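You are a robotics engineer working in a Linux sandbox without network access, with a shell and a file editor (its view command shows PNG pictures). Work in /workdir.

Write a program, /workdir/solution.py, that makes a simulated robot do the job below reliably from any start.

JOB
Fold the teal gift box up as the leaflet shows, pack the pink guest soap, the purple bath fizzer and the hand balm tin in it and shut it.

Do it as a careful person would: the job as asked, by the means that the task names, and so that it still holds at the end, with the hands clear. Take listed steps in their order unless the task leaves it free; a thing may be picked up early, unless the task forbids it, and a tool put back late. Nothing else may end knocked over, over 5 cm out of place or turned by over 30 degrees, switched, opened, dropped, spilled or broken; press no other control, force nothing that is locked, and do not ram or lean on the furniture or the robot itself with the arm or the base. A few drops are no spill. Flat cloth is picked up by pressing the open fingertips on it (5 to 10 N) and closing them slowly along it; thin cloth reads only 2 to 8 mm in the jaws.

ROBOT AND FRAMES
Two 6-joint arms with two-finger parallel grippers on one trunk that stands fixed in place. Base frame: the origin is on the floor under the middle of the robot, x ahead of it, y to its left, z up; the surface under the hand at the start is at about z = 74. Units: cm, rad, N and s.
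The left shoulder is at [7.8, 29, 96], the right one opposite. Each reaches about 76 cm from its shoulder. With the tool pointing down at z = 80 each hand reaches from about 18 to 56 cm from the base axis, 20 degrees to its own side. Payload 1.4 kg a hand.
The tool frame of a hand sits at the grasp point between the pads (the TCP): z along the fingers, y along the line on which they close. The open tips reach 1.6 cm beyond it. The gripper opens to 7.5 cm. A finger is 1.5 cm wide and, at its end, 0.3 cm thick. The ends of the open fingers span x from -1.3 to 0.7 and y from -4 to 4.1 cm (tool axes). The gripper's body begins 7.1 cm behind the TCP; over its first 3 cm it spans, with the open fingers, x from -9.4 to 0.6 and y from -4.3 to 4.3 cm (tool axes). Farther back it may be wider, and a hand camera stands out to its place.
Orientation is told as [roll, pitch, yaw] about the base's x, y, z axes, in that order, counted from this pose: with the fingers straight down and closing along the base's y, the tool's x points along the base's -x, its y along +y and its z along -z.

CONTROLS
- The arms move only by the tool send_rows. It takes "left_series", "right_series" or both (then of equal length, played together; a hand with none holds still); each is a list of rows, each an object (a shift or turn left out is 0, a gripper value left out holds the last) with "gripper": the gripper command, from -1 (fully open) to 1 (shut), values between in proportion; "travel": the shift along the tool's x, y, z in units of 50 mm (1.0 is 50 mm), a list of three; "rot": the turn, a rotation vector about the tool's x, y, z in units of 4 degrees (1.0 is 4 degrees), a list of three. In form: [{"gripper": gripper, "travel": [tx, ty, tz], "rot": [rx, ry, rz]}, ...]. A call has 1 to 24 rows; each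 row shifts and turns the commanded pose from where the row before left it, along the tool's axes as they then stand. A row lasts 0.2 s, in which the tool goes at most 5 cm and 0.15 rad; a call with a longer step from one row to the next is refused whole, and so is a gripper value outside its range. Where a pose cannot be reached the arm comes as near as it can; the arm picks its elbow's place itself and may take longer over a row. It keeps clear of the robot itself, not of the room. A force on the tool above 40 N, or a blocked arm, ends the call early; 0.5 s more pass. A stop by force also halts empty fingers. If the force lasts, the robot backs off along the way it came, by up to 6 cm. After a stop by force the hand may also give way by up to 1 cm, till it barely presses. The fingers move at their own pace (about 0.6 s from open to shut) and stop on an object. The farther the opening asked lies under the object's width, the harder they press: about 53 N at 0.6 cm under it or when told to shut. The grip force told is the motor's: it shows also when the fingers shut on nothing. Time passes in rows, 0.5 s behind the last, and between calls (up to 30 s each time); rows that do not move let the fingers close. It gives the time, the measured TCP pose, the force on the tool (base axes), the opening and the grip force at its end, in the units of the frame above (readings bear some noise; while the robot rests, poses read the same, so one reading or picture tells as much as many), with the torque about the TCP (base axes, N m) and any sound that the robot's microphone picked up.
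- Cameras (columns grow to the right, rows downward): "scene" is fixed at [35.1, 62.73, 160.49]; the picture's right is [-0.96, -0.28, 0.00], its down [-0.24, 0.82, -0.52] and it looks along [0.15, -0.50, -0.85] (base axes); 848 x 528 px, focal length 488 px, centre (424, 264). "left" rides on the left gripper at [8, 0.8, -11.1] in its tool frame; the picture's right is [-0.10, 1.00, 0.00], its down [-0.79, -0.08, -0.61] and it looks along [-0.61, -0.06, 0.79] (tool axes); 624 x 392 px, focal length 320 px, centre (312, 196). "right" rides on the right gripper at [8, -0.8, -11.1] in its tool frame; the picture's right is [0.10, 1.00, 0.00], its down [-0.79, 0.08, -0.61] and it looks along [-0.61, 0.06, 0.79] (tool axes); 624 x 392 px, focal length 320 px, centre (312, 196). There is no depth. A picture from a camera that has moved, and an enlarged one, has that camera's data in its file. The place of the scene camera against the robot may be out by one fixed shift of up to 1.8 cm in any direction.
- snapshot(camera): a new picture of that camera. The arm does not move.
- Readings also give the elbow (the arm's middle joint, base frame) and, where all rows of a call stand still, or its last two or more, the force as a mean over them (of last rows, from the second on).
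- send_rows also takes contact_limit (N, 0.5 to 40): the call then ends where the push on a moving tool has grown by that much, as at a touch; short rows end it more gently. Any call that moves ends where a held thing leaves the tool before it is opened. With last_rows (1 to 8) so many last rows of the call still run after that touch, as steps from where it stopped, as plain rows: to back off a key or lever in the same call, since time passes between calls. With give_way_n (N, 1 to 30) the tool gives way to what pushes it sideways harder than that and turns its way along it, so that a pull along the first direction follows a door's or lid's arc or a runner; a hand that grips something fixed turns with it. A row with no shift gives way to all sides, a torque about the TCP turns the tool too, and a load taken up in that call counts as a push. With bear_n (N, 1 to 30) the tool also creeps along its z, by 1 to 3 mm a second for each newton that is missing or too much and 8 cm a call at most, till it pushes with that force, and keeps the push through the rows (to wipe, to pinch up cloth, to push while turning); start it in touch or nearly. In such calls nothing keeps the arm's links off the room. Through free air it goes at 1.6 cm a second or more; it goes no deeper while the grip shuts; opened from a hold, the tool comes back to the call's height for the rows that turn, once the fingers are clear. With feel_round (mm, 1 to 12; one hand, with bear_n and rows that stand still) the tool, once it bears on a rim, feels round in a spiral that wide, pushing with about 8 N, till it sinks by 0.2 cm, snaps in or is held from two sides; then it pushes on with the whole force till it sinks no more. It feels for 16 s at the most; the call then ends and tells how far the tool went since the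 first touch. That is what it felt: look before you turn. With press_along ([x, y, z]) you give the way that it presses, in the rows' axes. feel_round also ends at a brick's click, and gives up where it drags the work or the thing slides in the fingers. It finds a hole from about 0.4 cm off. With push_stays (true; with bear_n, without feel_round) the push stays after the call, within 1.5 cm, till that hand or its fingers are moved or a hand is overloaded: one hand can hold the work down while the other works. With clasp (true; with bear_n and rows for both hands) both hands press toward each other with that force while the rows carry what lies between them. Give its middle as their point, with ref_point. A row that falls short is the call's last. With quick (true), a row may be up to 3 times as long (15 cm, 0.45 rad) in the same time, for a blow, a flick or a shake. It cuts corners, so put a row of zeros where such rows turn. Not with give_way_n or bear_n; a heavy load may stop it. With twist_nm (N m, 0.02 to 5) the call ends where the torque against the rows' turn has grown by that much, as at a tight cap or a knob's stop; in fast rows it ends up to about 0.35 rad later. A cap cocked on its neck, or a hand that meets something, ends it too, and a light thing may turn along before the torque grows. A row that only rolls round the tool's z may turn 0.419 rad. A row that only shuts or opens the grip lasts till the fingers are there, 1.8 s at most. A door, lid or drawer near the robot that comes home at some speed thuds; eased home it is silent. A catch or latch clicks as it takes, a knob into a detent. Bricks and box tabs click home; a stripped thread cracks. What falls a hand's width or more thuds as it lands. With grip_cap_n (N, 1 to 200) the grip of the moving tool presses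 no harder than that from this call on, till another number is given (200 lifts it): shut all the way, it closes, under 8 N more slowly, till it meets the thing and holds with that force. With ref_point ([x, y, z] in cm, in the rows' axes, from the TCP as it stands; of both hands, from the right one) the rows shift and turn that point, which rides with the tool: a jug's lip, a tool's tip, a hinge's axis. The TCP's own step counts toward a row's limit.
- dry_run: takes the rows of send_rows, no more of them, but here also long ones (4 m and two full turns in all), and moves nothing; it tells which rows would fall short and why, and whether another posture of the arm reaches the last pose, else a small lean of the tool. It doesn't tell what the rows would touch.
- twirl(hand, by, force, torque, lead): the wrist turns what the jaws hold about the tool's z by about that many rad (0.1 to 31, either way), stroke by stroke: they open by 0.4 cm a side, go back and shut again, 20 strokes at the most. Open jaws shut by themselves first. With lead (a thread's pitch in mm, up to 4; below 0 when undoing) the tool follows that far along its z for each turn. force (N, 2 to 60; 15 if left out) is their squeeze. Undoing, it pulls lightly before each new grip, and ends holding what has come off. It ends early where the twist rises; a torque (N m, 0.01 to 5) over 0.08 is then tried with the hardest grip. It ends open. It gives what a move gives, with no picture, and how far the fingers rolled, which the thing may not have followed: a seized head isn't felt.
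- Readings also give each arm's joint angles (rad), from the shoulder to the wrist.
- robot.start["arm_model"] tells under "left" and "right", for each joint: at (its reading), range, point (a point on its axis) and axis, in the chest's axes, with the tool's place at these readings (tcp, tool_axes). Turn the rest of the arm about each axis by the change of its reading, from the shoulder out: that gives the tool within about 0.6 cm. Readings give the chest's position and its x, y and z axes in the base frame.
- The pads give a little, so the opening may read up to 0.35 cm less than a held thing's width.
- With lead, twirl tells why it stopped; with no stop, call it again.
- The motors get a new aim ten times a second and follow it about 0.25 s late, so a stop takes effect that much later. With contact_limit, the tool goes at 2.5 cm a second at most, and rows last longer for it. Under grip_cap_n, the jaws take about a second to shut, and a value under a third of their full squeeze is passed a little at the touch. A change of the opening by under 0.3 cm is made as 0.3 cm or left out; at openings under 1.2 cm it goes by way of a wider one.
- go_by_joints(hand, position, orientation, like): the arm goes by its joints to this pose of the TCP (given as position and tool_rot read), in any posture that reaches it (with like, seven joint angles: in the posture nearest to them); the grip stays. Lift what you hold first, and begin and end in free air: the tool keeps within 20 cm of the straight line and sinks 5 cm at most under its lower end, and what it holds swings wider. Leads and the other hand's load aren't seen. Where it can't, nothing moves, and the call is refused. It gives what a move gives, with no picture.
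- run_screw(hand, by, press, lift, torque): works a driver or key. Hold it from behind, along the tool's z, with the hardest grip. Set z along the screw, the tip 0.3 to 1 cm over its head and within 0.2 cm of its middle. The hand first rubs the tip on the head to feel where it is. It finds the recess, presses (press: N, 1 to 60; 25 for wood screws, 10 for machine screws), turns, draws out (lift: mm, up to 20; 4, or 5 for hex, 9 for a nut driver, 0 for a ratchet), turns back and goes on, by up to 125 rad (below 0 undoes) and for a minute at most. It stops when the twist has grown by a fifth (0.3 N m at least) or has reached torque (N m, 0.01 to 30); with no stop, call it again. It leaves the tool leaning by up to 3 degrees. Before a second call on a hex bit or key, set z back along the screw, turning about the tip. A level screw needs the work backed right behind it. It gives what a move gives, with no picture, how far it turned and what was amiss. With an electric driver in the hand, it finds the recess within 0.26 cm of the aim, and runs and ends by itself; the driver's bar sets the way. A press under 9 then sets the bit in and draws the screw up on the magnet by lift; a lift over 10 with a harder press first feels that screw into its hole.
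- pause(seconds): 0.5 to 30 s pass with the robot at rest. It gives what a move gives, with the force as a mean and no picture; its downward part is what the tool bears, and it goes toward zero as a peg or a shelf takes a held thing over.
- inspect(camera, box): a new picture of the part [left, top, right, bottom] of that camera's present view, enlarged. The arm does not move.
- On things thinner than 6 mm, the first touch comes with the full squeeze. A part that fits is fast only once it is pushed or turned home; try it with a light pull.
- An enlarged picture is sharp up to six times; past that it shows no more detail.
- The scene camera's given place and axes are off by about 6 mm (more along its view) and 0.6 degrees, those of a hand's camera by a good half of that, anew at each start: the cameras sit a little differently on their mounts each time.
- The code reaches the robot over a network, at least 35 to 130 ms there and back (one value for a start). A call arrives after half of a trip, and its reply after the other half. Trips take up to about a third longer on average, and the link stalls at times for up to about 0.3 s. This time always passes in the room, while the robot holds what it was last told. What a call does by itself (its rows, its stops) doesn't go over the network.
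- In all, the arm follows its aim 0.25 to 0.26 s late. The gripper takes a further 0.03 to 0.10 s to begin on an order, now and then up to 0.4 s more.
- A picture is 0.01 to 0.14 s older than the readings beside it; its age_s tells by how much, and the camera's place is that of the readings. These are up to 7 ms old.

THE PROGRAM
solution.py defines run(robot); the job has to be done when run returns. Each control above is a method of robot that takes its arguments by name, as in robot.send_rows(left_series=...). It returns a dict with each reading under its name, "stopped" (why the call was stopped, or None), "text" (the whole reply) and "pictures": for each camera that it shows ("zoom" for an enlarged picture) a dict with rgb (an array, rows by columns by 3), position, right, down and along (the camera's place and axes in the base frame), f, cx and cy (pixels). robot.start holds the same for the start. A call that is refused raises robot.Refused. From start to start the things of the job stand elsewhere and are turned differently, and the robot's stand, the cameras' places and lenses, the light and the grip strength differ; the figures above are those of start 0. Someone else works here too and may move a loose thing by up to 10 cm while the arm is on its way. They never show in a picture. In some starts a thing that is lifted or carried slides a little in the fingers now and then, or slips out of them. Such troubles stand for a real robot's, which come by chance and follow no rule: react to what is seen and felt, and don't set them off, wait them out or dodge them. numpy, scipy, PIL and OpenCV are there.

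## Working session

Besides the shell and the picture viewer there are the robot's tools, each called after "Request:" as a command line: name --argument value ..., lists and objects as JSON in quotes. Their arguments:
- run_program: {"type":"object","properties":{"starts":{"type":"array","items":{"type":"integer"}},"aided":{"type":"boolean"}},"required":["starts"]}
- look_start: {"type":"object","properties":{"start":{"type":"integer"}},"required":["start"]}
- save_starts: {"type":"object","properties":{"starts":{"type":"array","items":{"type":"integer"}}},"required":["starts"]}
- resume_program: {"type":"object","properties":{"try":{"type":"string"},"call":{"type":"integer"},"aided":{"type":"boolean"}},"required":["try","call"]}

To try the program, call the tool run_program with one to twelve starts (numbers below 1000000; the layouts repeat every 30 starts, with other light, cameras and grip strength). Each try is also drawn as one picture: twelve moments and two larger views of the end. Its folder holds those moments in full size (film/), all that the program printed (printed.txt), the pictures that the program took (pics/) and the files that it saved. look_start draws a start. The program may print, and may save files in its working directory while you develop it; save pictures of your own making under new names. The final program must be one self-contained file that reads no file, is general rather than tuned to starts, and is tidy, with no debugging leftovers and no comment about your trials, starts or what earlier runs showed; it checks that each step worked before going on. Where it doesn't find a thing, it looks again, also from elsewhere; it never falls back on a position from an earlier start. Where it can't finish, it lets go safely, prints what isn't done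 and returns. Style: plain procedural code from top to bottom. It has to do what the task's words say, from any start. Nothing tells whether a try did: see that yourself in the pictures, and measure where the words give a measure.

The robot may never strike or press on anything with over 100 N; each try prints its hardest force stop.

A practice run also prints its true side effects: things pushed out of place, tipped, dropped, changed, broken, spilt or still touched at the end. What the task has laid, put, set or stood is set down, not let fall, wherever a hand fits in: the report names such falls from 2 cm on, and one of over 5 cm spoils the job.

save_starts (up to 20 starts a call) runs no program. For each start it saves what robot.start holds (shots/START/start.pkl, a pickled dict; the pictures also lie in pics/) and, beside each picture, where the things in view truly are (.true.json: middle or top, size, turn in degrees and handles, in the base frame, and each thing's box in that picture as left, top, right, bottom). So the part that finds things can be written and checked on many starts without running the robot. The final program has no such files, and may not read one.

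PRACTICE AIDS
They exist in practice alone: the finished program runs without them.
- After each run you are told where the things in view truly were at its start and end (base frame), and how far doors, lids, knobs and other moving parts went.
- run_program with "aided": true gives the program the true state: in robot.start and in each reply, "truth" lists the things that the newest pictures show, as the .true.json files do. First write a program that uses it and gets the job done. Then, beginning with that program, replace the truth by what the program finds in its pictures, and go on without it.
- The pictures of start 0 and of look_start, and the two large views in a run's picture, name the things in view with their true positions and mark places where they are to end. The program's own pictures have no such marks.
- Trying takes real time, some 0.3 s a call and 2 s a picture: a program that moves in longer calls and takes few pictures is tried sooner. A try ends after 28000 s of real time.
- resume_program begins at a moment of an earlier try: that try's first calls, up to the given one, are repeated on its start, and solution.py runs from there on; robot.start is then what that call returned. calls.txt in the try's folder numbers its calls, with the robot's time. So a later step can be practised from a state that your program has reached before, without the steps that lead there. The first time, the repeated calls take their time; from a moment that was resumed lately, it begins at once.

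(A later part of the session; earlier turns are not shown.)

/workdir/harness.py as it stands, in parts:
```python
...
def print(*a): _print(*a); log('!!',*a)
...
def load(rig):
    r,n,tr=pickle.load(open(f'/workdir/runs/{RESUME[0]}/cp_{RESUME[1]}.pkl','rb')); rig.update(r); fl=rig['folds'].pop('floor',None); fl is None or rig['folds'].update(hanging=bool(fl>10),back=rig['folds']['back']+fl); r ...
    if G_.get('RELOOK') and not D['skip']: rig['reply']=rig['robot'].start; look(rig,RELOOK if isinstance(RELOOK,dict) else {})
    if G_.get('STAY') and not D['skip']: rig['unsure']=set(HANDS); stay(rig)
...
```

```bash
cd /workdir; cat src/g_table.py; cat src/d_move.py
```

```text
# ---------------------------------------------------------------- the table

HAND_POINTS = np.array([(9.7, y, z) for y in (-2.1, 2.1) for z in (-10.3, -13.8)]           # camera, body and wrist
                       + [(x, y, -7.1) for x in (-9.4, 0.6) for y in (-4.3, 4.3)] + [(-1, 0, -22), (-8, 0, -22)])


def on_grid(image, points):
    rows, columns = (np.clip(np.round((points[..., k] - axis[0]) / GRID).astype(int), 0, len(axis) - 1)
                     for k, axis in enumerate((GRID_X, GRID_Y)))
    return image[rows, columns]


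def strongest_line(steps, angles, low, high):
    """Direction of the normal, offset and strength of the line along which the steps add up the most."""
    lines = []
    for angle in angles:
        sums, bins = np.histogram(GROUND @ heading(angle), np.arange(low, high, GRID), weights=steps)
        sums = np.convolve(sums, (0.25, 0.5, 0.25), "same")
        lines.append((angle, bins[sums.argmax()] + GRID / 2, sums.max()))
    return max(lines, key=lambda line: line[2])


def map_table(rig, pictures):
    """Finds the table's near edge and right end, where bright wood begins, and the room that is free on it."""
    steps, views = np.zeros((2, *GROUND.shape[:2])), 0
    local = apply(inv(rig["box"]), GROUND).reshape(-1, 3)
    free = np.any([inside(local, panel["outline"]) for panel in PANELS.values()], axis=0).reshape(GROUND.shape[:2]).astype(np.uint8)
    for picture in pictures:
        wood = rig["wood"][picture["hand"]]
        masks = colour_masks(picture, wood)
        layers = np.dstack([log_colours(picture)[..., 1] - wood[1], masks["table"], masks["card"]]).astype(np.float32)
        layers, seen = from_above(picture, picture["pose"], layers)
        light, table, card = layers[..., 0], seen & (layers[..., 1] > 0.5), seen & (layers[..., 2] > 0)
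        usable = cv2.erode((seen & ~card & (light > -1.6)).astype(np.uint8), np.ones((5, 5), np.uint8)) > 0
        for k in (0, 1):
            rise = np.roll(light, -1, k) - np.roll(light, 1, k)
            steps[k] += np.clip(rise / 0.15 - 0.6, -0.6, 1) * (usable & np.roll(table & (light > -0.45), -2, k))
        views, free = views + usable, free | cv2.morphologyEx(table.astype(np.uint8), cv2.MORPH_OPEN, np.ones((5, 5), np.uint8))
    steps /= np.sqrt(np.maximum(views, 2))
    angle, edge, strength = strongest_line(steps[0], np.arange(-14, 14, 0.5), 16, rig["box"][0, 3])
    if strength < 20:
        angle, edge = 0, 20
    _, end, strength = strongest_line(steps[1], [angle + 90], -62, -38)
    rig["edge"] = heading(angle), edge
    free = cv2.morphologyEx(free, cv2.MORPH_CLOSE, cv2.getStructuringElement(cv2.MORPH_ELLIPSE, (19, 19)))
    free[on_table(rig, GROUND) < 28] = 1
    free[GROUND @ heading(angle + 90) < (end if strength > 12 else -44)] = 0
    rig["room"] = cv2.distanceTransform(free, cv2.DIST_L2, 5) * GRID


def on_table(rig, points):
    """How far points lie beyond the table's near edge."""
    return points @ rig["edge"][0] - rig["edge"][1]


def edge_at(rig, y):
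    return -on_table(rig, np.array([0, y, 0])) / rig["edge"][0][0]


def fits(rig, hand, T):
    """Whether the arm reaches a pose, with the hand clear of the table, of what stands round, and of the robot's stand."""
    points = apply(T, HAND_POINTS)
    low = points[points[:, 2] < 92]
    return (low[:, 2].min() > TABLE + 3 and low[:, 0].min() > 19.5 and on_grid(rig["room"], low).min() > 0
            and reaches(rig, hand, T))


def plan_stroke(rig, points, leans):
    """The hand and tool axes with which the shut fingertips can go along the points without digging in, or None."""
    for lean in leans:
        for hand in sorted(HANDS, key=lambda h: np.linalg.norm(points[:, :2].mean(0) - SHOULDER[h])):
            away = bearing(points[:, :2].mean(0) - SHOULDER[hand])
            if lean * (unit(points[-1] - points[0]) @ heading(away)) > 12:
                continue
            if np.linalg.norm(points[:, :2] - SHOULDER[hand], axis=1).max() > 54 + 0.35 * lean:
                continue
            for roll in (0, 50, -50, 90, -90):
                rot = aim(away + 180 + roll, lean, away)
                if all(fits(rig, hand, tool_at(p, rot)) for p in points[[0, len(points) // 2, -1]]):
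                    return hand, rot
    return None


def stroke(rig, hand, rot, points, press, drag):
    """Sets the shut fingertips down on the first point and draws them along the others."""
    tip = rig["tip"][hand] = low_corner(rot)
    make_room(rig, hand, SIDE[hand] * (SIDE[hand] * points[:, 1]).min())
    poses = [tool_at(p, rot, tip) for p in points]
    transit(rig, {hand: plain(raised(poses[0], 2), 0)})
    glide(rig, {hand: [plain(raised(poses[0], z)) for z in (1, 0.5, 0)] + [(poses[0], -press * UP, None)]
                + [(T, drag * unit(d) - press * UP, None) for T, d in zip(poses[1:], np.diff(points, axis=0))]}, 1.1)
    glide(rig, {hand: [plain(raised(actual(rig, hand), 1)), plain(raised(actual(rig, hand), 5))]})


# ---------------------------------------------------------------- pushing the flat blank about

def make_pushes():
    """Pushes on the blank's edges: the fingertip's way, and how the blank moves, both in the box frame."""
    edges = [((14.8, v), 0) for v in (-10.3, -5, 0, 5.6, 10.3)] + [((13.6, v), 0) for v in (20.5, 24.8)]
    edges += [((9.1, -17.3), -3), ((8.1, 31), 14), ((1.8, -19.3), -90), ((5.3, -19.6), -90), ((12, -13.85), -90),
              ((1.8, 33.25), 90), ((5.5, 33.25), 90), ((11.5, 27.2), 67)]
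    ways, moves = [], []
    for (u, v), out in edges + [((-u, v), 180 - out) for (u, v), out in edges]:
        force, touch = -heading(out), np.array([u, v, 0]) + 0.5 * heading(out)
        spin = cross(touch - MIDDLE, force) / 15 ** 2 + 1e-6 * UP
        pivot = MIDDLE + cross(spin, force) / (spin @ spin)
        spin /= np.linalg.norm(cross(spin, touch - pivot))
        for length in (2.5, 4.5, 7, 10, 14, 19):
            poses = [about(pivot, spin * s) for s in np.linspace(0, length, 5)]
            ways.append([touch - 2 * force] + [apply(T, touch) for T in poses])
            moves.append(poses[-1])
    return np.array(ways), np.array(moves)


PUSH_WAYS, PUSH_MOVES = make_pushes()


def misplacement(boxes, goal):
    """How far boxes are from a goal, in units of what will do."""
    off = inv(goal) @ boxes
    return np.sqrt((off[..., 0, 3] / 1.8) ** 2 + (off[..., 1, 3] / 4) ** 2
                   + (np.degrees(np.arctan2(off[..., 1, 0], off[..., 0, 0])) / 8) ** 2)


def rank_pushes(rig, goal):
    """The pushes that the blank allows now, by how good the best series of pushes is that begins with them."""
    outline = np.c_[RIM["at"][~RIM["crease"]][::8], np.ones((~RIM["crease"]).sum())[::8]]
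    room = np.minimum(rig["room"], np.linalg.norm(GROUND[..., :2], axis=-1) - 10)
    for thing in rig["things"].values():
        room = np.minimum(room, np.linalg.norm(GROUND - thing[:3, 3], axis=-1) - 4.5)

    def hazard(boxes):
        near = on_grid(room, np.einsum("nij,kj->nki", boxes, outline)).min(1)
        return np.maximum(2.5 - near, 0) + 2 * np.maximum(7 - on_table(rig, boxes[:, :3] @ np.r_[MIDDLE, 1]), 0)

    boxes, costs, firsts = rig["box"][None], np.zeros(1), None
    best = np.full(len(PUSH_MOVES), np.inf)
    for _ in range(7):
        ways = np.einsum("nij,pkj->npki", boxes[:, :3, :3], PUSH_WAYS[:, ::5]) + boxes[:, None, None, :3, 3]
        far = np.min([np.linalg.norm(ways[..., :2] - s, axis=-1) for s in SHOULDER.values()], axis=0)
        able = ((on_table(rig, ways) > 2) & (on_grid(room, ways) > 1.5) & (ways[..., 0] > 25) & (far < (62, 55))).all(-1)
        old, push = np.nonzero(able)
        boxes, firsts = boxes[old] @ PUSH_MOVES[push], push if firsts is None else firsts[old]
        left = np.maximum(misplacement(boxes, goal), 0.6)
        costs = costs[old] + 0.6 + 0.08 * left
        keep = np.argsort(costs + 2 * left)[:3000]
        boxes, firsts, left, costs = boxes[keep], firsts[keep], left[keep], costs[keep] + 4 * hazard(boxes[keep])
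        np.minimum.at(best, firsts, costs + 2 * left)
        keep = np.argsort(costs + 2 * left)[:250]
        boxes, firsts, costs = boxes[keep], firsts[keep], costs[keep]
    return np.argsort(best)[:np.isfinite(best).sum()]


def push_once(rig, goal):
    for push in rank_pushes(rig, goal)[:25]:
        points = apply(rig["box"], PUSH_WAYS[push]) - 0.15 * UP
        plan = plan_stroke(rig, points, (8, 22, 34, 45))
        if plan:
            stroke(rig, *plan, points, 2.5, 2.3)
            rig["box"] = rig["box"] @ PUSH_MOVES[push]
            return
    raise RuntimeError("no edge of the blank can be reached")


def push_blank(rig, goal):
    for count in range(20):
        if misplacement(rig["box"], goal) < 1 + 0.02 * count:
            return
        carry_out(rig, "pushing the blank", lambda: push_once(rig, goal), {})
    raise RuntimeError("the blank didn't come to its place")


# ---------------------------------------------------------------- moving

STIFFNESS = np.array([80.0, 80, 80, 10, 10, 10])          # of the joints' control, N m per rad
FLEX = np.radians([0.15, 0.05, 0.02, 0.6, 0.55, 0.4])      # beyond the motors, rad per N m
FRICTION = np.array([0.4, 0.7, 0.7, 0.06, 0.06, 0.06])    # N m
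NO_PUSH = np.zeros(3)


def connect(robot):
    """All that the program knows of the robot, the table, the box and the things to pack."""
    start = robot.start
    return {"robot": robot, "reply": start, "clicks": 0,
            "arm": {h: make_arm(start, h) for h in HANDS},
            "command": {h: read_pose(start, h) for h in HANDS},
            "width": {h: start[h + "_grip_width"] for h in HANDS},
            "aim": {}, "unsure": set(), "tip": {h: TIP for h in HANDS},
            "dq": {h: np.zeros(6) for h in HANDS}, "mount": {h: np.zeros(6) for h in HANDS},
            "cast": {}, "wood": {}, "folds": dict.fromkeys(CREASES, 0.0) | {"hanging": False}, "things": {}}


def motor_torque(rig, hand):
    q = read_joints(rig["reply"], hand)
    return STIFFNESS * (solve_joints(rig["arm"][hand], rig["command"][hand], q)[0] - q)


def joints(rig, hand):
    """The true joint angles."""
    return read_joints(rig["reply"], hand) + rig["dq"][hand] - FLEX * motor_torque(rig, hand)


def actual(rig, hand):
    arm, reply = rig["arm"][hand], rig["reply"]
    return forward(arm, joints(rig, hand))[0] @ inv(forward(arm, read_joints(reply, hand))[0]) @ read_pose(reply, hand)


def levers(arm, q, tip):
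    """Joint torques (N m) per newton at the fingertips."""
    T, points, axes = forward(arm, q)
    return np.cross(axes, apply(T, tip) - points) / 100


def felt(rig, hand):
    """The force that the fingertips exert, from how far the joints lag behind their command."""
    lever = levers(rig["arm"][hand], read_joints(rig["reply"], hand), rig["tip"][hand])
    return np.linalg.lstsq(lever / FRICTION[:, None], motor_torque(rig, hand) / FRICTION, rcond=None)[0]


def aimed(rig, hand):
    return rig["aim"].get(hand) or (actual(rig, hand), NO_PUSH, rig["width"][hand])


def limits(rig, hand):
    """The range of the true joint angles that moves are planned in: short of the ends, the elbow never straight."""
    span = rig["arm"][hand]["range"] + rig["dq"][hand][:, None] + (0.05, -0.05)
    span[2, 0] = 0.55
    return span


def command_for(rig, hand, q, push):
    """The pose to command so that the arm stands at the true joint angles q and exerts the force `push`."""
    arm = rig["arm"][hand]
    return forward(arm, q - rig["dq"][hand] + levers(arm, q, rig["tip"][hand]) @ push * (1 / STIFFNESS + FLEX))[0]


def rows_between(A, B, step=4.9, twist=0.145):
    d = inv(A) @ B
    return max(1, int(np.ceil(max(np.linalg.norm(d[:3, 3]) / step, np.linalg.norm(turn_vec(d[:3, :3])) / twist) - 1e-6)))


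def send(rig, commands, **options):
    """Plays equally long lists of (commanded pose, opening) for one or both hands."""
    rows, poses = {h: [] for h in commands}, {h: [rig["command"][h]] for h in commands}
    for goals in zip(*commands.values()):
        count = max(rows_between(poses[h][-1], goal) for h, (goal, _) in zip(commands, goals))
        for hand, (goal, width) in zip(commands, goals):
            first, rig["width"][hand] = poses[hand][-1], width
            for t in (np.arange(count) + 1) / count:
                poses[hand].append(blend(first, goal, t))
                step = inv(poses[hand][-2]) @ poses[hand][-1]
                rows[hand].append({"travel": (step[:3, 3] / 5).tolist(), "gripper": float(np.clip(1 - width / 3.75, -1, 1)),
                                   "rot": (np.degrees(turn_vec(step[:3, :3])) / 4).tolist()})
    for first in range(0, len(rows[hand]), 24):
        reply = rig["reply"] = rig["robot"].send_rows(**{h + "_series": r[first:first + 24] for h, r in rows.items()}, **options)
        short = re.search(r"\(row (\d+):[^)]*short by ([\d.]+) cm", reply["text"])
        for hand in commands:
            rig["command"][hand] = poses[hand][:first + 25][-1]
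            if short:
                A, B = poses[hand][first + int(short[1]) - 1:][:2]
                rig["command"][hand] = blend(B, A, min(1, float(short[2]) / max(0.1, np.linalg.norm(B[:3, 3] - A[:3, 3]))))
        if reply["stopped"]:
            rig["command"] = {h: read_pose(reply, h) for h in HANDS}
        rig["clicks"] += sum(line.count("click") for line in re.findall(r"heard: (.*)", reply["text"]))
        if short or reply["stopped"]:
            rig["unsure"] = set(HANDS)
            rig["aim"].clear()
            raise RuntimeError(reply["stopped"] or "an arm fell short of its way")


def glide(rig, paths, step=2.5, **options):
    """Moves through waypoints (tool pose, force to exert, opening or None), `step` cm a row."""
    commands = {h: [] for h in paths}
    last = {h: aimed(rig, h) for h in paths}
    q = {h: joints(rig, h) for h in paths}
    for k in range(max(len(p) for p in paths.values())):
        goals = {h: p[min(k, len(p) - 1)] for h, p in paths.items()}
        goals = {h: (T, push, last[h][2] if width is None else width) for h, (T, push, width) in goals.items()}
        count = max(max(rows_between(last[h][0], goals[h][0], step, min(0.13, 0.08 * step + 0.03)),
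                        int(np.ceil(np.linalg.norm(goals[h][1] - last[h][1]) / (4 * step)))) for h in paths)
        for h in paths:
            (A, push_a, width_a), (B, push_b, width_b) = last[h], goals[h]
            for t in (np.arange(count) + 1) / count:
                q[h] = solve_joints(rig["arm"][h], blend(A, B, t), q[h], limits(rig, h))[0]
                commands[h].append((command_for(rig, h, q[h], push_a + t * (push_b - push_a)), width_a + t * (width_b - width_a)))
        last = goals
    rig["aim"].update(last)
    send(rig, commands, **options)


def best_joints(rig, hand, T, q=None):
    """Joint angles for a pose, with the wrist rolled whichever way reaches it, and their miss."""
    q = joints(rig, hand) if q is None else q
    best = None
    for roll in (q[5], -1.4, 0, 1.4):
        found = solve_joints(rig["arm"][hand], T, np.r_[q[:5], roll], limits(rig, hand))
        if best is None or found[1] < best[1] - 0.05:
            best = found
        if found[1] < 0.05:
            break
    return best


def reaches(rig, hand, T):
    q, miss = best_joints(rig, hand, T)
    return miss < 0.1 and q[2] > 0.7


def plain(T, width=None):
    return T, NO_PUSH, width


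def transit(rig, goals):
    """Goes up till clear of the box, over to each goal by the joints, and down to it."""
    height = max(8, 3.5 + np.concatenate(panel_corners(panel_poses(rig["folds"])))[:, 2].max())
    paths = {}
    for hand, (T, _, width) in goals.items():
        arm, now = rig["arm"][hand], actual(rig, hand)
        first, last = (raised(P, max(0, TABLE + height + TIP[2] - P[2, 3])) for P in (now, T))
        qa = solve_joints(arm, first, joints(rig, hand), limits(rig, hand))[0]
        qb = best_joints(rig, hand, last, qa)[0]
        paths[hand] = [plain(now), plain(forward(arm, qa)[0])]
        paths[hand] += [plain(forward(arm, qa + t * (qb - qa))[0], width) for t in (0.25, 0.5, 0.75, 1)] + [plain(T)] * 2
    glide(rig, paths, 3.5)


def make_room(rig, hand, y):
    """Parks the other hand, unless it is well clear of this one's work at y."""
    s = -SIDE[hand]
    if s * actual(rig, other(hand))[1, 3] < min(s * y + 24, 33):
        transit(rig, {other(hand): plain(tool_at((28, 35 * s, 94), aim(180 - 20 * s)))})


def grip(rig, hand, width, **options):
    """Moves the fingers alone, and gives the opening that they come to."""
    rig["aim"][hand] = (*aimed(rig, hand)[:2], width)
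    send(rig, {hand: [(rig["command"][hand], width)]}, **options)
    return rig["reply"][hand + "_grip_width"]


def let_go(rig, hand, width=3.0):
    grip(rig, hand, width)
    glide(rig, {hand: [plain(backed(aimed(rig, hand)[0], 4))]}, 2)


def retreat(rig, hand, distance):
    now = actual(rig, hand)
    glide(rig, {hand: [plain(backed(now, 0.5)), plain(backed(now, distance))]})


def stay(rig):
    """Tells the arms to stand where they are, so that their commanded poses are known again after a stop."""
    for hand in sorted(rig["unsure"], reverse=True):
        reply = rig["reply"]
        try:
            rig["reply"] = rig["robot"].go_by_joints(hand=hand, position=list(reply[hand + "_position"]),
                                                     orientation=list(reply[hand + "_tool_rot"]), like=list(reply[hand + "_joint angles"]))
        except rig["robot"].Refused:
            continue
        rig["command"][hand] = read_pose(reply, hand)
        rig["aim"].pop(hand, None)
        rig["unsure"].discard(hand)


def stand_clear(rig):
    """After a mishap: both hands let go and draw back."""
    for hand in ("right", "left") * 2:
        try:
            stay(rig)
            if actual(rig, hand)[2, 3] < TABLE + 8 or rig["reply"][hand + "_gripper_force"] > 3 or hand in rig["unsure"]:
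                opening = rig["reply"][hand + "_grip_width"]
                grip(rig, hand, min(7.5, opening + 3.5) if opening > 0.1 else 1.2)
                retreat(rig, hand, 8)
        except RuntimeError as error:
            print(f"The {hand} hand was held up in drawing back: {error}")
    stay(rig)
```

View /workdir/runs/094_start50/film.png

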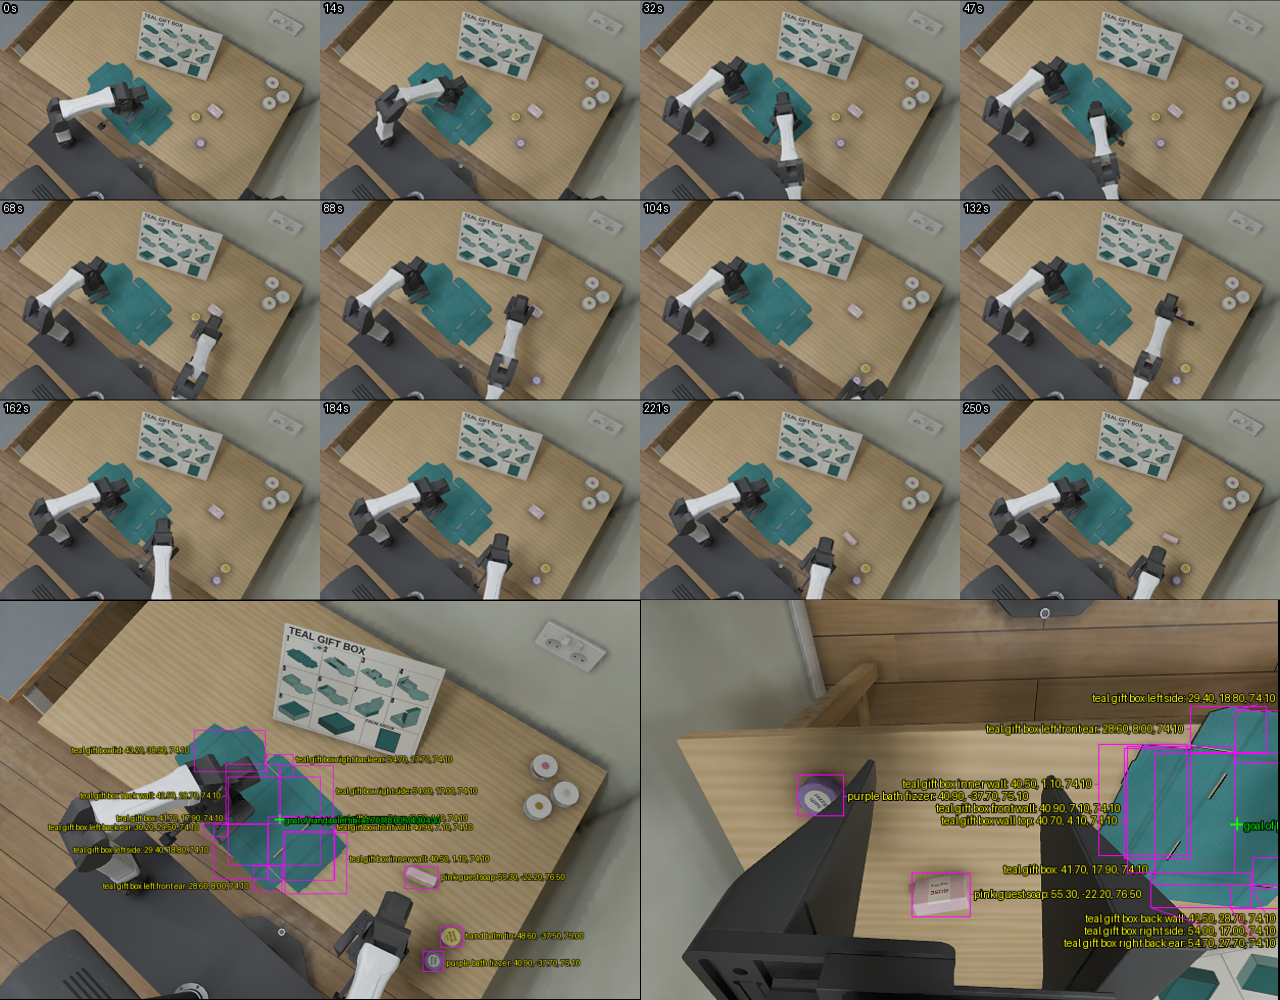

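```bash
cd /workdir; cat st.sh; sed -n 1,200p runs/094_start50/steps.txt | cut -c1-220 | awk 'NR>=30' | head -90
```

```text
#!/bin/bash
# st.sh RUN CP [lines]
grep -A${3:-14} "^CP $2 " /workdir/runs/$1/steps.txt | cut -c1-170
 thing63 tin (array([48.1, -37.5]), 0, 477) err [0.2 -0.2 -0.]
 thing65 soap (array([67.2, -15.3]), -92, 2550) err [-1. -0.5 0.2]
 stroke right [66.9 -15.5] [58.1 -20.2] lean 25
 136 stroke:6 R[17. -37.5 -0.1] F[-1.1 -0.9 -1.2] box[0. 0.] 0 t0 
 137 stroke:8 R[16.8 -37.5 4.3] F[-0.7 -0. 1.2] box[0. 0.] 0 t0 
 thing70 soap (array([66.9, -15.1]), 87, 678) err [-1.4 0. -0.8]
 thing70 fizzer (array([40.2, -37.5]), 0, 963) err [0. -0. -0.]
 thing70 tin (array([48.2, -37.4]), 0, 489) err [0.3 -0.2 -0.]
 thing72 soap (array([67.3, -15.6]), 90, 2490) err [-1. -0.5 2.2]
 stroke right [66.9 -15.8] [58.1 -20.5] lean 25
 STOP 153.5 stopped in row 9 (right hand): the force on the tool passed its limit at 40 N (the readings are from after the stop); the commanded pose is now the measured one
 154 stroke:6 R[24.2 -33.8 -0.] F[0.1 -0. -0.3] box[0. 0.] 0 t0 
!! Trouble with the soap: stopped in row 9 (right hand): the force on the tool passed its limit at 40 N (the readings are from after the stop); the commanded pose is now the measured one.
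 158 retreat:2 R[21.8 -34.5 7.3] F[-0.8 -0. 1.1] box[0. 0.] 0 t0 
 look81 [41.1 18.1] -4 ag0.99 err[-0.1 0.] -0.0
 thing83 soap (array([67.1, -15.6]), 92, 491) err [-1.5 -0.2 3.2]
 thing83 fizzer (array([40.2, -37.6]), 0, 929) err [0. -0.2 -0.]
 thing83 tin (array([48.2, -37.7]), 0, 328) err [0.3 -0.4 -0.]
 thing85 soap (array([67.4, -16.]), -90, 2456) err [-1.2 -0.5 1.2]
 stroke right [67.1 -16.2] [58.2 -20.7] lean 25
 178 stroke:6 R[17.2 -38.1 -0.1] F[-0.9 -1. -1.1] box[0.1 0.] 0 t0 
 180 stroke:8 R[17.1 -38.1 4.6] F[-0.7 0. 0.7] box[0.1 0.] 0 t0 
 thing90 soap (array([67.3, -15.6]), 90, 691) err [-1.3 -0.1 1.2]
 thing90 fizzer (array([40.2, -37.5]), 0, 951) err [0. -0. -0.]
 thing90 tin (array([48.3, -37.5]), 0, 401) err [0.3 -0.2 -0.]
 thing92 soap (array([67.6, -16.1]), 91, 2446) err [-1. -0.5 2.2]
 stroke right [67.2 -16.2] [58.3 -20.7] lean 25
 198 stroke:6 R[17.2 -37.8 -0.2] F[-1.1 -1.8 0.2] box[0.1 0.] 0 t0 
 200 stroke:8 R[17.1 -37.7 4.4] F[-0.5 -0.6 1.4] box[0.1 0.] 0 t0 
 thing97 soap (array([62.4, -17.5]), 94, 992) err [1.4 0. 5.2]
 thing97 fizzer (array([40.2, -37.5]), 0, 926) err [0. -0. -0.]
 thing97 tin (array([48.3, -37.6]), 0, 336) err [0.4 -0.3 -0.]
 thing99 soap (array([62.1, -17.9]), 88, 3919) err [1.2 -0.4 -0.8]
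 stroke right [61.8 -18.1] [53. -22.9] lean 25
 216 stroke:6 R[17.6 -38.8 4.9] F[-2.4 -1.9 -8.] box[0.1 0.] 0 t0 
 217 stroke:8 R[17.7 -38.8 9.6] F[-0.6 -0.2 1.1] box[0.1 0.] 0 t0 
 thing104 soap (array([56. , -22.2]), 82, 1244) err [1.6 -0.4 0.2]
 thing104 fizzer (array([40.2, -37.7]), 0, 925) err [0. -0.2 -0.]
 thing104 tin (array([48.3, -37.6]), 0, 186) err [0.3 -0.3 -0.]
 thing106 soap (array([54.4, -19.9]), 98, 2809) err [-0. 1.9 16.2]
 thing109 soap (array([54.9, -23.1]), 95, 2998) err [0.5 -1.3 13.2]
 thing111 soap (array([54.9, -23.1]), 107, 3623) err [0.6 -1.2 25.2]
 236 carry:6 R[17. -40.2 1.1] F[0.3 -0.2 -1.1] box[0.1 0.] 0 t0 
 grip right 2.38
!! Trouble with the soap: it isn't in the fingers.
 243 retreat:2 R[15.6 -37.6 7.6] F[-0.6 -0. 2.] box[0.1 0.] 0 t0 
 look118 [41. 18.2] -4 ag0.99 err[-0.1 0.] -0.0
 thing120 soap (array([55.9, -22.2]), 101, 1082) err [1.2 -0.2 -5.8]
 thing120 fizzer (array([40. , -37.9]), 0, 689) err [-0.2 -0.4 -0.]
 thing120 tin None err None
!! Stopped, since the soap didn't get to its place. Not done: making room, the side walls, the ears, the front wall, the lid's creases, packing, shutting the box.
END wall 264 cpu 16
```

```bash
cd /workdir; cat harness.py; cat build.py; sed -n 55,112p runs/094_start50/calls.txt | cut -c1-150
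```

```text
# ======== dev harness
import pickle,sys,time,os
np.set_printoptions(precision=1,suppress=True,linewidth=200)
G_=globals(); G_.setdefault('OVERRIDE',0); G_.setdefault('RESUME',None); G_.setdefault('UNTIL',99); G_.setdefault('MAXSTEPS',999)
LOG=open('log.txt','w'); STEPS=open('steps.txt','w'); D={'stage':0,'k':0,'skip':0,'n':0,'old':{},'steps':0}
def fmt(a): return re.sub(r'\[ ','[',re.sub(r' +',' ',' '.join(map(str,a)))).replace(' ]',']')
def vlog(*a): STEPS.write(fmt(a)+'\n'); STEPS.flush()
def log(*a): LOG.write(fmt(a)+'\n'); LOG.flush(); vlog(*a)
_print=print
def print(*a): _print(*a); log('!!',*a)
NAMES={'left side':'side-','right side':'side+','left front ear':'front ear-','right front ear':'front ear+','left back ear':'back ear-','right back ear':'back ear+','front wall':'front','wall top':'top','inner wall':'inner','back wall':'back','lid':'lid','left lid wing':'wing-','right lid wing':'wing+','lid flap':'flap'}
ITEMS={'soap':'pink guest soap','fizzer':'purple bath fizzer','tin':'hand balm tin'}
def sh(n): return n.replace('front ear','fe').replace('back ear','be')
class Count:
    def __init__(s,robot,n=0): s.r=robot; s.n=n; s.start=robot.start; s.Refused=robot.Refused; s.truth={}; s.note(robot.start)
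    def note(s,r):
        for t in r.get('truth',[]): s.truth[t['name']]=t
        for l in r.get('text','').split('\n'):
            if 'heard' in l: log('  SOUND',r.get('time_s'),l[:100])
            if 'short by' in l or 'stopped' in l[:12]: log('  STOP',r.get('time_s'),l[:220])
    def __getattr__(s,k):
        f=getattr(s.r,k)
        def g(**kw):
            s.n+=1; r=f(**kw); s.note(r); return r
        return g
def truth(rig):
    T=rig['robot'].truth
    if 'teal gift box' not in T: return None,None
    b=T['teal gift box']; f={NAMES[t['name'][14:]]:t['now'] for t in T.values() if 'now' in t}; f['hanging']=False
    if b['tilt']>8 and abs(b['tilt']-f.get('back',0))<5: f['hanging']=True
    B=rig.get('W',np.eye(4))@flat_pose(*b['centre'][:2],b['yaw'])
    return B@pose(None,(0,-8.15*(1-np.cos(np.radians(f['hanging']*b['tilt']))),0)),f
def packed(p): return {**{k:v for k,v in p.items() if k not in('rgb','votes','ridge')},'jpg':cv2.imencode('.png',p['rgb'])[1]}
def wrapf(name):
    def deco(g):
        f=G_[name]; G_[name]=lambda *a,**k: g(f,*a,**k)
    return deco
def callers():
    f=sys._getframe(); out=[]
    while f:
        if f.f_code.co_name not in('callers','<lambda>','_','glide'): out.append(f'{f.f_code.co_name}:{f.f_lineno-f.f_code.co_firstlineno}')
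        f=f.f_back
    return '<'.join(out[:2])
@wrapf('glide')
def _(f,rig,paths,*a,**k):
    for h,p in paths.items():
        q=joints(rig,h); worst=(0,None)
        for w in p:
            q,m=solve_joints(rig['arm'][h],w[0],q,limits(rig,h)); worst=max(worst,(m,q),key=lambda x:x[0])
        if worst[0]>.4: log('  MISS',h,round(worst[0],1),np.round(worst[1],2).tolist(),callers())
    try: f(rig,paths,*a,**k)
    finally:
        if 'box' in rig and 'transit' not in callers():
            B=rig['box']; s=f"   {rig['reply']['time_s']:.0f} {callers().split('<')[0]}"
            for h in paths: s+=f" {h[0].upper()}{tip_now(rig,h)} F{B[:3,:3].T@felt(rig,h)}"
            T,A=truth(rig)
            if T is not None:
                E=inv(B)@T; s+=f" box{E[:2,3]} {yaw_of(E):.0f} t{rig['robot'].truth['teal gift box']['tilt']} "+' '.join(f"{sh(n)}={v:.0f}" for n,v in A.items() if abs(v-D['old'].get(n,0))>1.5)
                D['old'].update({n:v for n,v in A.items() if abs(v-D['old'].get(n,0))>1.5})
            vlog(s)
@wrapf('grip')
def _(f,rig,h,w,**k):
    r=f(rig,h,w,**k)
    if w==0: vlog('   grip',h,r)
    return r
@wrapf('take')
def _(f,rig,h):
    p=f(rig,h); D.setdefault('pics',[]).append(p); D['pics']=D['pics'][-2:]; return p
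@wrapf('agreement')
def _(f,*a): D['agree']=f(*a); return D['agree']
@wrapf('look')
def _(f,rig,expected):
    if D['skip']: return
    before=(rig['box'],dict(rig['folds'])); t=time.process_time()
    try: f(rig,expected)
    except RuntimeError as e:
        log('  LOOK FAILED',e)
        if not OVERRIDE: raise
    finally:
        T,A=truth(rig); D['n']+=1
        pickle.dump({'pics':[packed(p) for p in D['pics']],'before':before,'expected':expected,'truth':(T,A),'wood':rig['wood'],'after':(rig['box'],rig['folds'])},open(f"look_{rig['robot'].n:03d}.pkl",'wb'))
    s=f"  look{rig['robot'].n} {rig['box'][:2,3]} {yaw_of(rig['box']):.0f} ag{D['agree']:.2f}"
    if T is None: log(s,*[f"{sh(n)}={rig['folds'][n]:.0f}" for n in expected]); return
    E=inv(T)@rig['box']
    log(s,f"err{E[:2,3]} {yaw_of(E):.1f}",*[f"{sh(n)}={rig['folds'][n]:.0f}/{A.get(n,0):.0f}" for n in A if n in expected or abs(rig['folds'][n]-A[n])>(12 if n!='hanging' else .5)])
    if OVERRIDE:
        if np.linalg.norm(E[:2,3])>1.5 or abs(yaw_of(E))>4: rig['box']=T; log('  OVERRIDE pose')
        for n in A:
            if abs(rig['folds'][n]-A[n])>(6 if n in expected else 15): rig['folds'][n]=A[n]; log('  OVERRIDE',n)
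@wrapf('find_thing')
def _(f,rig,p,name):
    r=f(rig,p,name); t=rig['robot'].truth.get(ITEMS[name])
    pickle.dump({'pic':packed(p),'wood':rig['wood'],'edge':rig['edge'],'box':rig['box'],'off':rig.get('off'),'truth':{n:rig['robot'].truth.get(v) for n,v in ITEMS.items()}},open(f"thing_{rig['robot'].n:03d}.pkl",'wb'))
    e=r and t and np.r_[r[0][:2,3]-apply(rig['W'],t['centre'])[:2],wrap(2*(yaw_of(r[0])-t['yaw']-rig['off'][2]))/2*(name=='soap')]
    (log if 'approach' in callers() or (r and t and np.abs(e/(1,1,5)).max()>1) else vlog)(f"  thing{rig['robot'].n}",name,r and (r[0][:2,3],round(yaw_of(r[0])),int(r[1])),'err',e)
    return r
@wrapf('map_table')
def _(f,rig,pics):
    pickle.dump({'pics':[packed(p) for p in pics],'wood':rig['wood'],'box':rig['box']},open('map.pkl','wb')); f(rig,pics)
    b=rig['robot'].truth.get('teal gift box')
    if b: rig['off']=np.r_[rig['box'][:2,3]-b['centre'][:2],wrap(yaw_of(rig['box'])-b['yaw'])]; rig['W']=rig['box']@inv(flat_pose(*b['centre'][:2],b['yaw']))
    log('box',rig['box'][:2,3],round(yaw_of(rig['box'])),'off',rig.get('off'),'edge',round(edge_at(rig,0),1),round(bearing(rig['edge'][0]),1),'dq',*[np.degrees(rig['dq'][h]) for h in HANDS],'misfit',np.array(D['misfits']).max().round(1),len(D['misfits']),*D['lines'][-2:])
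@wrapf('strongest_line')
def _(f,*a): r=f(*a); D.setdefault('lines',[]).append(np.array(r)); return r
@wrapf('calibrate')
def _(f,*a): r=f(*a); D['misfits']=r[1]; return r
@wrapf('stroke')
def _(f,rig,h,rot,pts,*a): log('  stroke',h,pts[0][:2],pts[-1][:2],'lean',round(np.degrees(np.arccos(-rot[2,2])))); f(rig,h,rot,pts,*a)
@wrapf('push_once')
def _(f,rig,g): f(rig,g); log('  predicted',rig['box'][:2,3],round(yaw_of(rig['box'])))
@wrapf('push_blank')
def _(f,*a):
    if not D['skip']: f(*a)
def save(rig,tag):
    name=f"{D['stage']}.{D['k']}"; pickle.dump(({k:v for k,v in rig.items() if k!='robot'}|{'reply':{k:v for k,v in rig['reply'].items() if k!='pictures'}},rig['robot'].n,rig['robot'].truth),open(f'cp_{name}.pkl','wb'))
    log(f"CP {name} call {rig['robot'].n} t{rig['reply']['time_s']:.0f}",tag)
def load(rig):
    r,n,tr=pickle.load(open(f'/workdir/runs/{RESUME[0]}/cp_{RESUME[1]}.pkl','rb')); rig.update(r); fl=rig['folds'].pop('floor',None); fl is None or rig['folds'].update(hanging=bool(fl>10),back=rig['folds']['back']+fl); rig['robot'].n=n; rig['robot'].truth={**tr,**rig['robot'].truth}
    if G_.get('RELOOK') and not D['skip']: rig['reply']=rig['robot'].start; look(rig,RELOOK if isinstance(RELOOK,dict) else {})
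    if G_.get('STAY') and not D['skip']: rig['unsure']=set(HANDS); stay(rig)
@wrapf('carry_out')
def _(f,rig,what,*a,**k):
    if what not in('pushing the blank','moving the box'):
        D['k']+=1
        if D['skip']>D['k']: return
        if D['skip']: D['skip']=0; load(rig)
        D['steps']+=1; save(rig,what)
        if D['steps']>MAXSTEPS: raise SystemExit
    f(rig,what,*a,**k)
for i_,n_ in enumerate(['get_bearings','clear_table','fold_sides','fold_ears','fold_front_wall','fold_lid','pack','shut']):
    @wrapf(n_)
    def _(f,rig,i=i_,n=n_):
        D['stage'],D['k']=i,0
        if RESUME:
            s,k=map(int,RESUME[1].split('.'))
            if i<s: return
            if i==s: D['skip']=k; load(rig)
        if i and not D['skip']: save(rig,n)
        if i>UNTIL: raise SystemExit
        f(rig)
@wrapf('run')
def _(f,robot):
    t=time.time()
    try: f(Count(robot))
    except SystemExit: pass
    log('END wall',round(time.time()-t),'cpu',round(time.process_time()))
import sys,glob
parts=[open(f).read() for f in sorted(glob.glob('/workdir/src/*.py'))]
opts=[a for a in sys.argv[1:] if '=' in a]
parts+=['\n'+'\n'.join(opts)+'\n']*bool(opts)+[open(f).read() for f in sys.argv[1:] if '=' not in f]
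open('/workdir/solution.py','w').write(''.join(parts))
55 104.4 s send_rows
56 104.5 s snapshot
57 109.0 s send_rows
58 109.0 s snapshot
59 112.9 s send_rows
60 116.7 s send_rows
61 118.1 s send_rows
62 122.1 s send_rows
63 122.2 s snapshot
64 126.7 s send_rows
65 126.8 s snapshot
66 131.7 s send_rows
67 135.5 s send_rows
68 136.9 s send_rows
69 141.9 s send_rows
70 142.0 s snapshot
71 146.4 s send_rows
72 146.5 s snapshot
73 151.3 s send_rows
74 153.5 s send_rows
75 154.3 s go_by_joints
76 155.1 s go_by_joints
77 156.1 s send_rows
78 157.5 s send_rows
79 162.1 s send_rows
80 162.2 s snapshot
81 162.3 s snapshot
82 164.5 s send_rows
83 164.6 s snapshot
84 169.0 s send_rows
85 169.1 s snapshot
86 174.4 s send_rows
87 178.2 s send_rows
88 179.6 s send_rows
89 184.2 s send_rows
90 184.3 s snapshot
91 188.7 s send_rows
92 188.8 s snapshot
93 194.4 s send_rows
94 198.2 s send_rows
95 199.6 s send_rows
96 203.6 s send_rows
97 203.7 s snapshot
98 208.1 s send_rows
99 208.1 s snapshot
100 211.8 s send_rows
101 215.6 s send_rows
102 217.0 s send_rows
103 220.8 s send_rows
104 220.9 s snapshot
105 224.9 s send_rows
106 225.0 s snapshot
107 230.6 s send_rows
108 232.0 s send_rows
109 232.0 s snapshot
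110 234.4 s send_rows
111 234.5 s snapshot
112 236.3 s send_rows
```

```bash
cd /workdir; ls shots | tr '\n' ' '; python3 - <<'E'
import json,glob,numpy as np
for s in range(30):
    f=glob.glob(f'shots/{s}/pics/*scene*.true.json')
    if not f: print(s,'none'); continue
    d=json.load(open(f[0]))
    things=d if isinstance(d,list) else d.get('things',d)
    out=[]
    for t in things:
        n=t['name']
        if any(k in n for k in('soap','fizzer','balm')) and 'goal' not in n:
            p=np.array(t.get('middle') or t.get('top'))
            r=p[:2]-[7.8,-29]
            yaw=t.get('turn') if 'turn' in t else t.get('turn_deg')
            out.append(f"{n.split()[-1]} {p[0]:.0f},{p[1]:.0f} r{np.linalg.norm(r):.0f}"+(f" yaw{yaw} b{np.degrees(np.arctan2(r[1],r[0])):.0f}" if 'soap' in n else ''))
    print(s,' | '.join(out))
E
```

```text
0 1 10 11 12 13 14 15 16 17 18 19 2 3 30 31 32 33 34 35 36 37 38 39 4 40 41 42 43 44 45 46 47 49 5 6 7 73 8 9 Traceback (most recent call last):
  File "<stdin>", line 12, in <module>
IndexError: too many indices for array: array is 0-dimensional, but 1 were indexed
```

```bash
cd /workdir; python3 - <<'E'
import json,glob,numpy as np,pickle,re
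res={}
for s in range(30):
    f=glob.glob(f'shots/{s}/pics/*scene*.true.json')
    things=None
    if f:
        d=json.load(open(f[0]))
        things=d if isinstance(d,list) else d.get('things',d)
    else:
        for r in sorted(glob.glob('runs/*_start*')):
            m=re.search(r'start(\d+)$',r)
            if m and int(m[1])%30==s and glob.glob(r+'/cp_1.0.pkl'):
                things=list(pickle.load(open(r+'/cp_1.0.pkl','rb'))[2].values())
    if not things: print(s,'none'); continue
    out=[]
    for t in things:
        n=t['name']
        if any(k in n for k in('soap','fizzer','balm')) and 'goal' not in n:
            p=np.array(t['centre'])
            r=p[:2]-[7.8,-29]
            out.append(f"{n.split()[-1]} {p[0]:.0f},{p[1]:.0f} r{np.linalg.norm(r):.0f}"+(f" rel{(t['yaw']-np.degrees(np.arctan2(r[1],r[0]))+90)%180-90:.0f}" if 'soap' in n else ''))
    print(s,' | '.join(sorted(out)))
E
for r in runs/0[6-9]*; do if [ -f $r/log.txt ]; then n=$(awk '/^CP 1.0/{f=1} /^CP 2.0/{f=0} f&&/stroke right|stroke left/' $r/log.txt | wc -l); [ $n -gt 0 ] && echo -n "$(basename $r):$n "; fi; done
```

```text
0 fizzer 43,-22 r36 | soap 42,-6 r41 rel-56 | tin 57,-14 r52
1 fizzer 52,-3 r51 | soap 63,-3 r61 rel57 | tin 67,-12 r61
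2 fizzer 35,-15 r31 | soap 52,-16 r46 rel-27 | tin 55,-7 r52
3 fizzer 57,-14 r51 | soap 57,-27 r50 rel24 | tin 67,-19 r60
4 fizzer 62,-15 r56 | soap 28,-8 r29 rel-15 | tin 45,-24 r37
5 fizzer 46,-20 r40 | soap 28,-13 r26 rel-14 | tin 52,-8 r49
6 fizzer 34,-36 r27 | soap 35,-20 r29 rel-30 | tin 60,-18 r54
7 fizzer 45,2 r49 | soap 36,-4 r38 rel-24 | tin 55,-18 r48
8 fizzer 34,-16 r29 | soap 57,-10 r53 rel-35 | tin 51,-18 r45
9 fizzer 38,-14 r33 | soap 28,-26 r20 rel-31 | tin 62,-19 r55
10 fizzer 33,-14 r29 | soap 44,-4 r44 rel30 | tin 49,-19 r43
11 fizzer 42,-9 r40 | soap 31,-21 r24 rel79 | tin 40,-30 r32
12 fizzer 54,-24 r46 | soap 33,-25 r26 rel-63 | tin 67,-18 r60
13 fizzer 63,-14 r57 | soap 40,-8 r39 rel27 | tin 29,10 r44
14 fizzer 59,-16 r52 | soap 45,-12 r41 rel-5 | tin 40,-24 r33
15 fizzer 56,-17 r49 | soap 52,-7 r49 rel-44 | tin 67,5 r69
16 fizzer 48,-22 r41 | soap 26,-15 r23 rel-39 | tin 47,-6 r45
17 fizzer 31,-27 r23 | soap 30,-17 r26 rel89 | tin 65,-18 r58
18 fizzer 49,-14 r43 | soap 29,-14 r26 rel33 | tin 52,-26 r45
19 fizzer 38,-24 r30 | soap 63,-30 r55 rel-67 | tin 50,-28 r42
20 fizzer 50,-20 r43 | soap 69,-15 r63 rel76 | tin 60,-9 r56
21 none
22 fizzer 35,-20 r29 | soap 63,-16 r57 rel56 | tin 54,-22 r47
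23 none
24 none
25 fizzer 35,-16 r30 | soap 27,-8 r29 rel-21 | tin 43,-24 r35
26 fizzer 25,-24 r18 | soap 42,-35 r35 rel60 | tin 60,-21 r53
27 none
28 fizzer 48,-2 r48 | soap 34,-6 r35 rel53 | tin 64,11 r69
29 fizzer 51,-36 r44 | soap 38,-26 r30 rel89 | tin 63,-25 r55
072_start31:7 072_start45:2 073_start31:1 073_start45:1 074_start75:1 074_start79:1 075_start105:1 075_start61:1 075_start75:1 082_start22:1 082_start28:1 094_start50:6 094_start52:1 094_start58:1 
```

Request:
save_starts --starts '[21,23,24,27]'

```text
shots/21: start.pkl, pics/000_scene.true.json, pics/000_right.true.json, pics/000_left.true.json
shots/23: start.pkl, pics/000_scene.true.json, pics/000_right.true.json, pics/000_left.true.json
shots/24: start.pkl, pics/000_scene.true.json, pics/000_right.true.json, pics/000_left.true.json
shots/27: start.pkl, pics/000_scene.true.json, pics/000_right.true.json, pics/000_left.true.json
```

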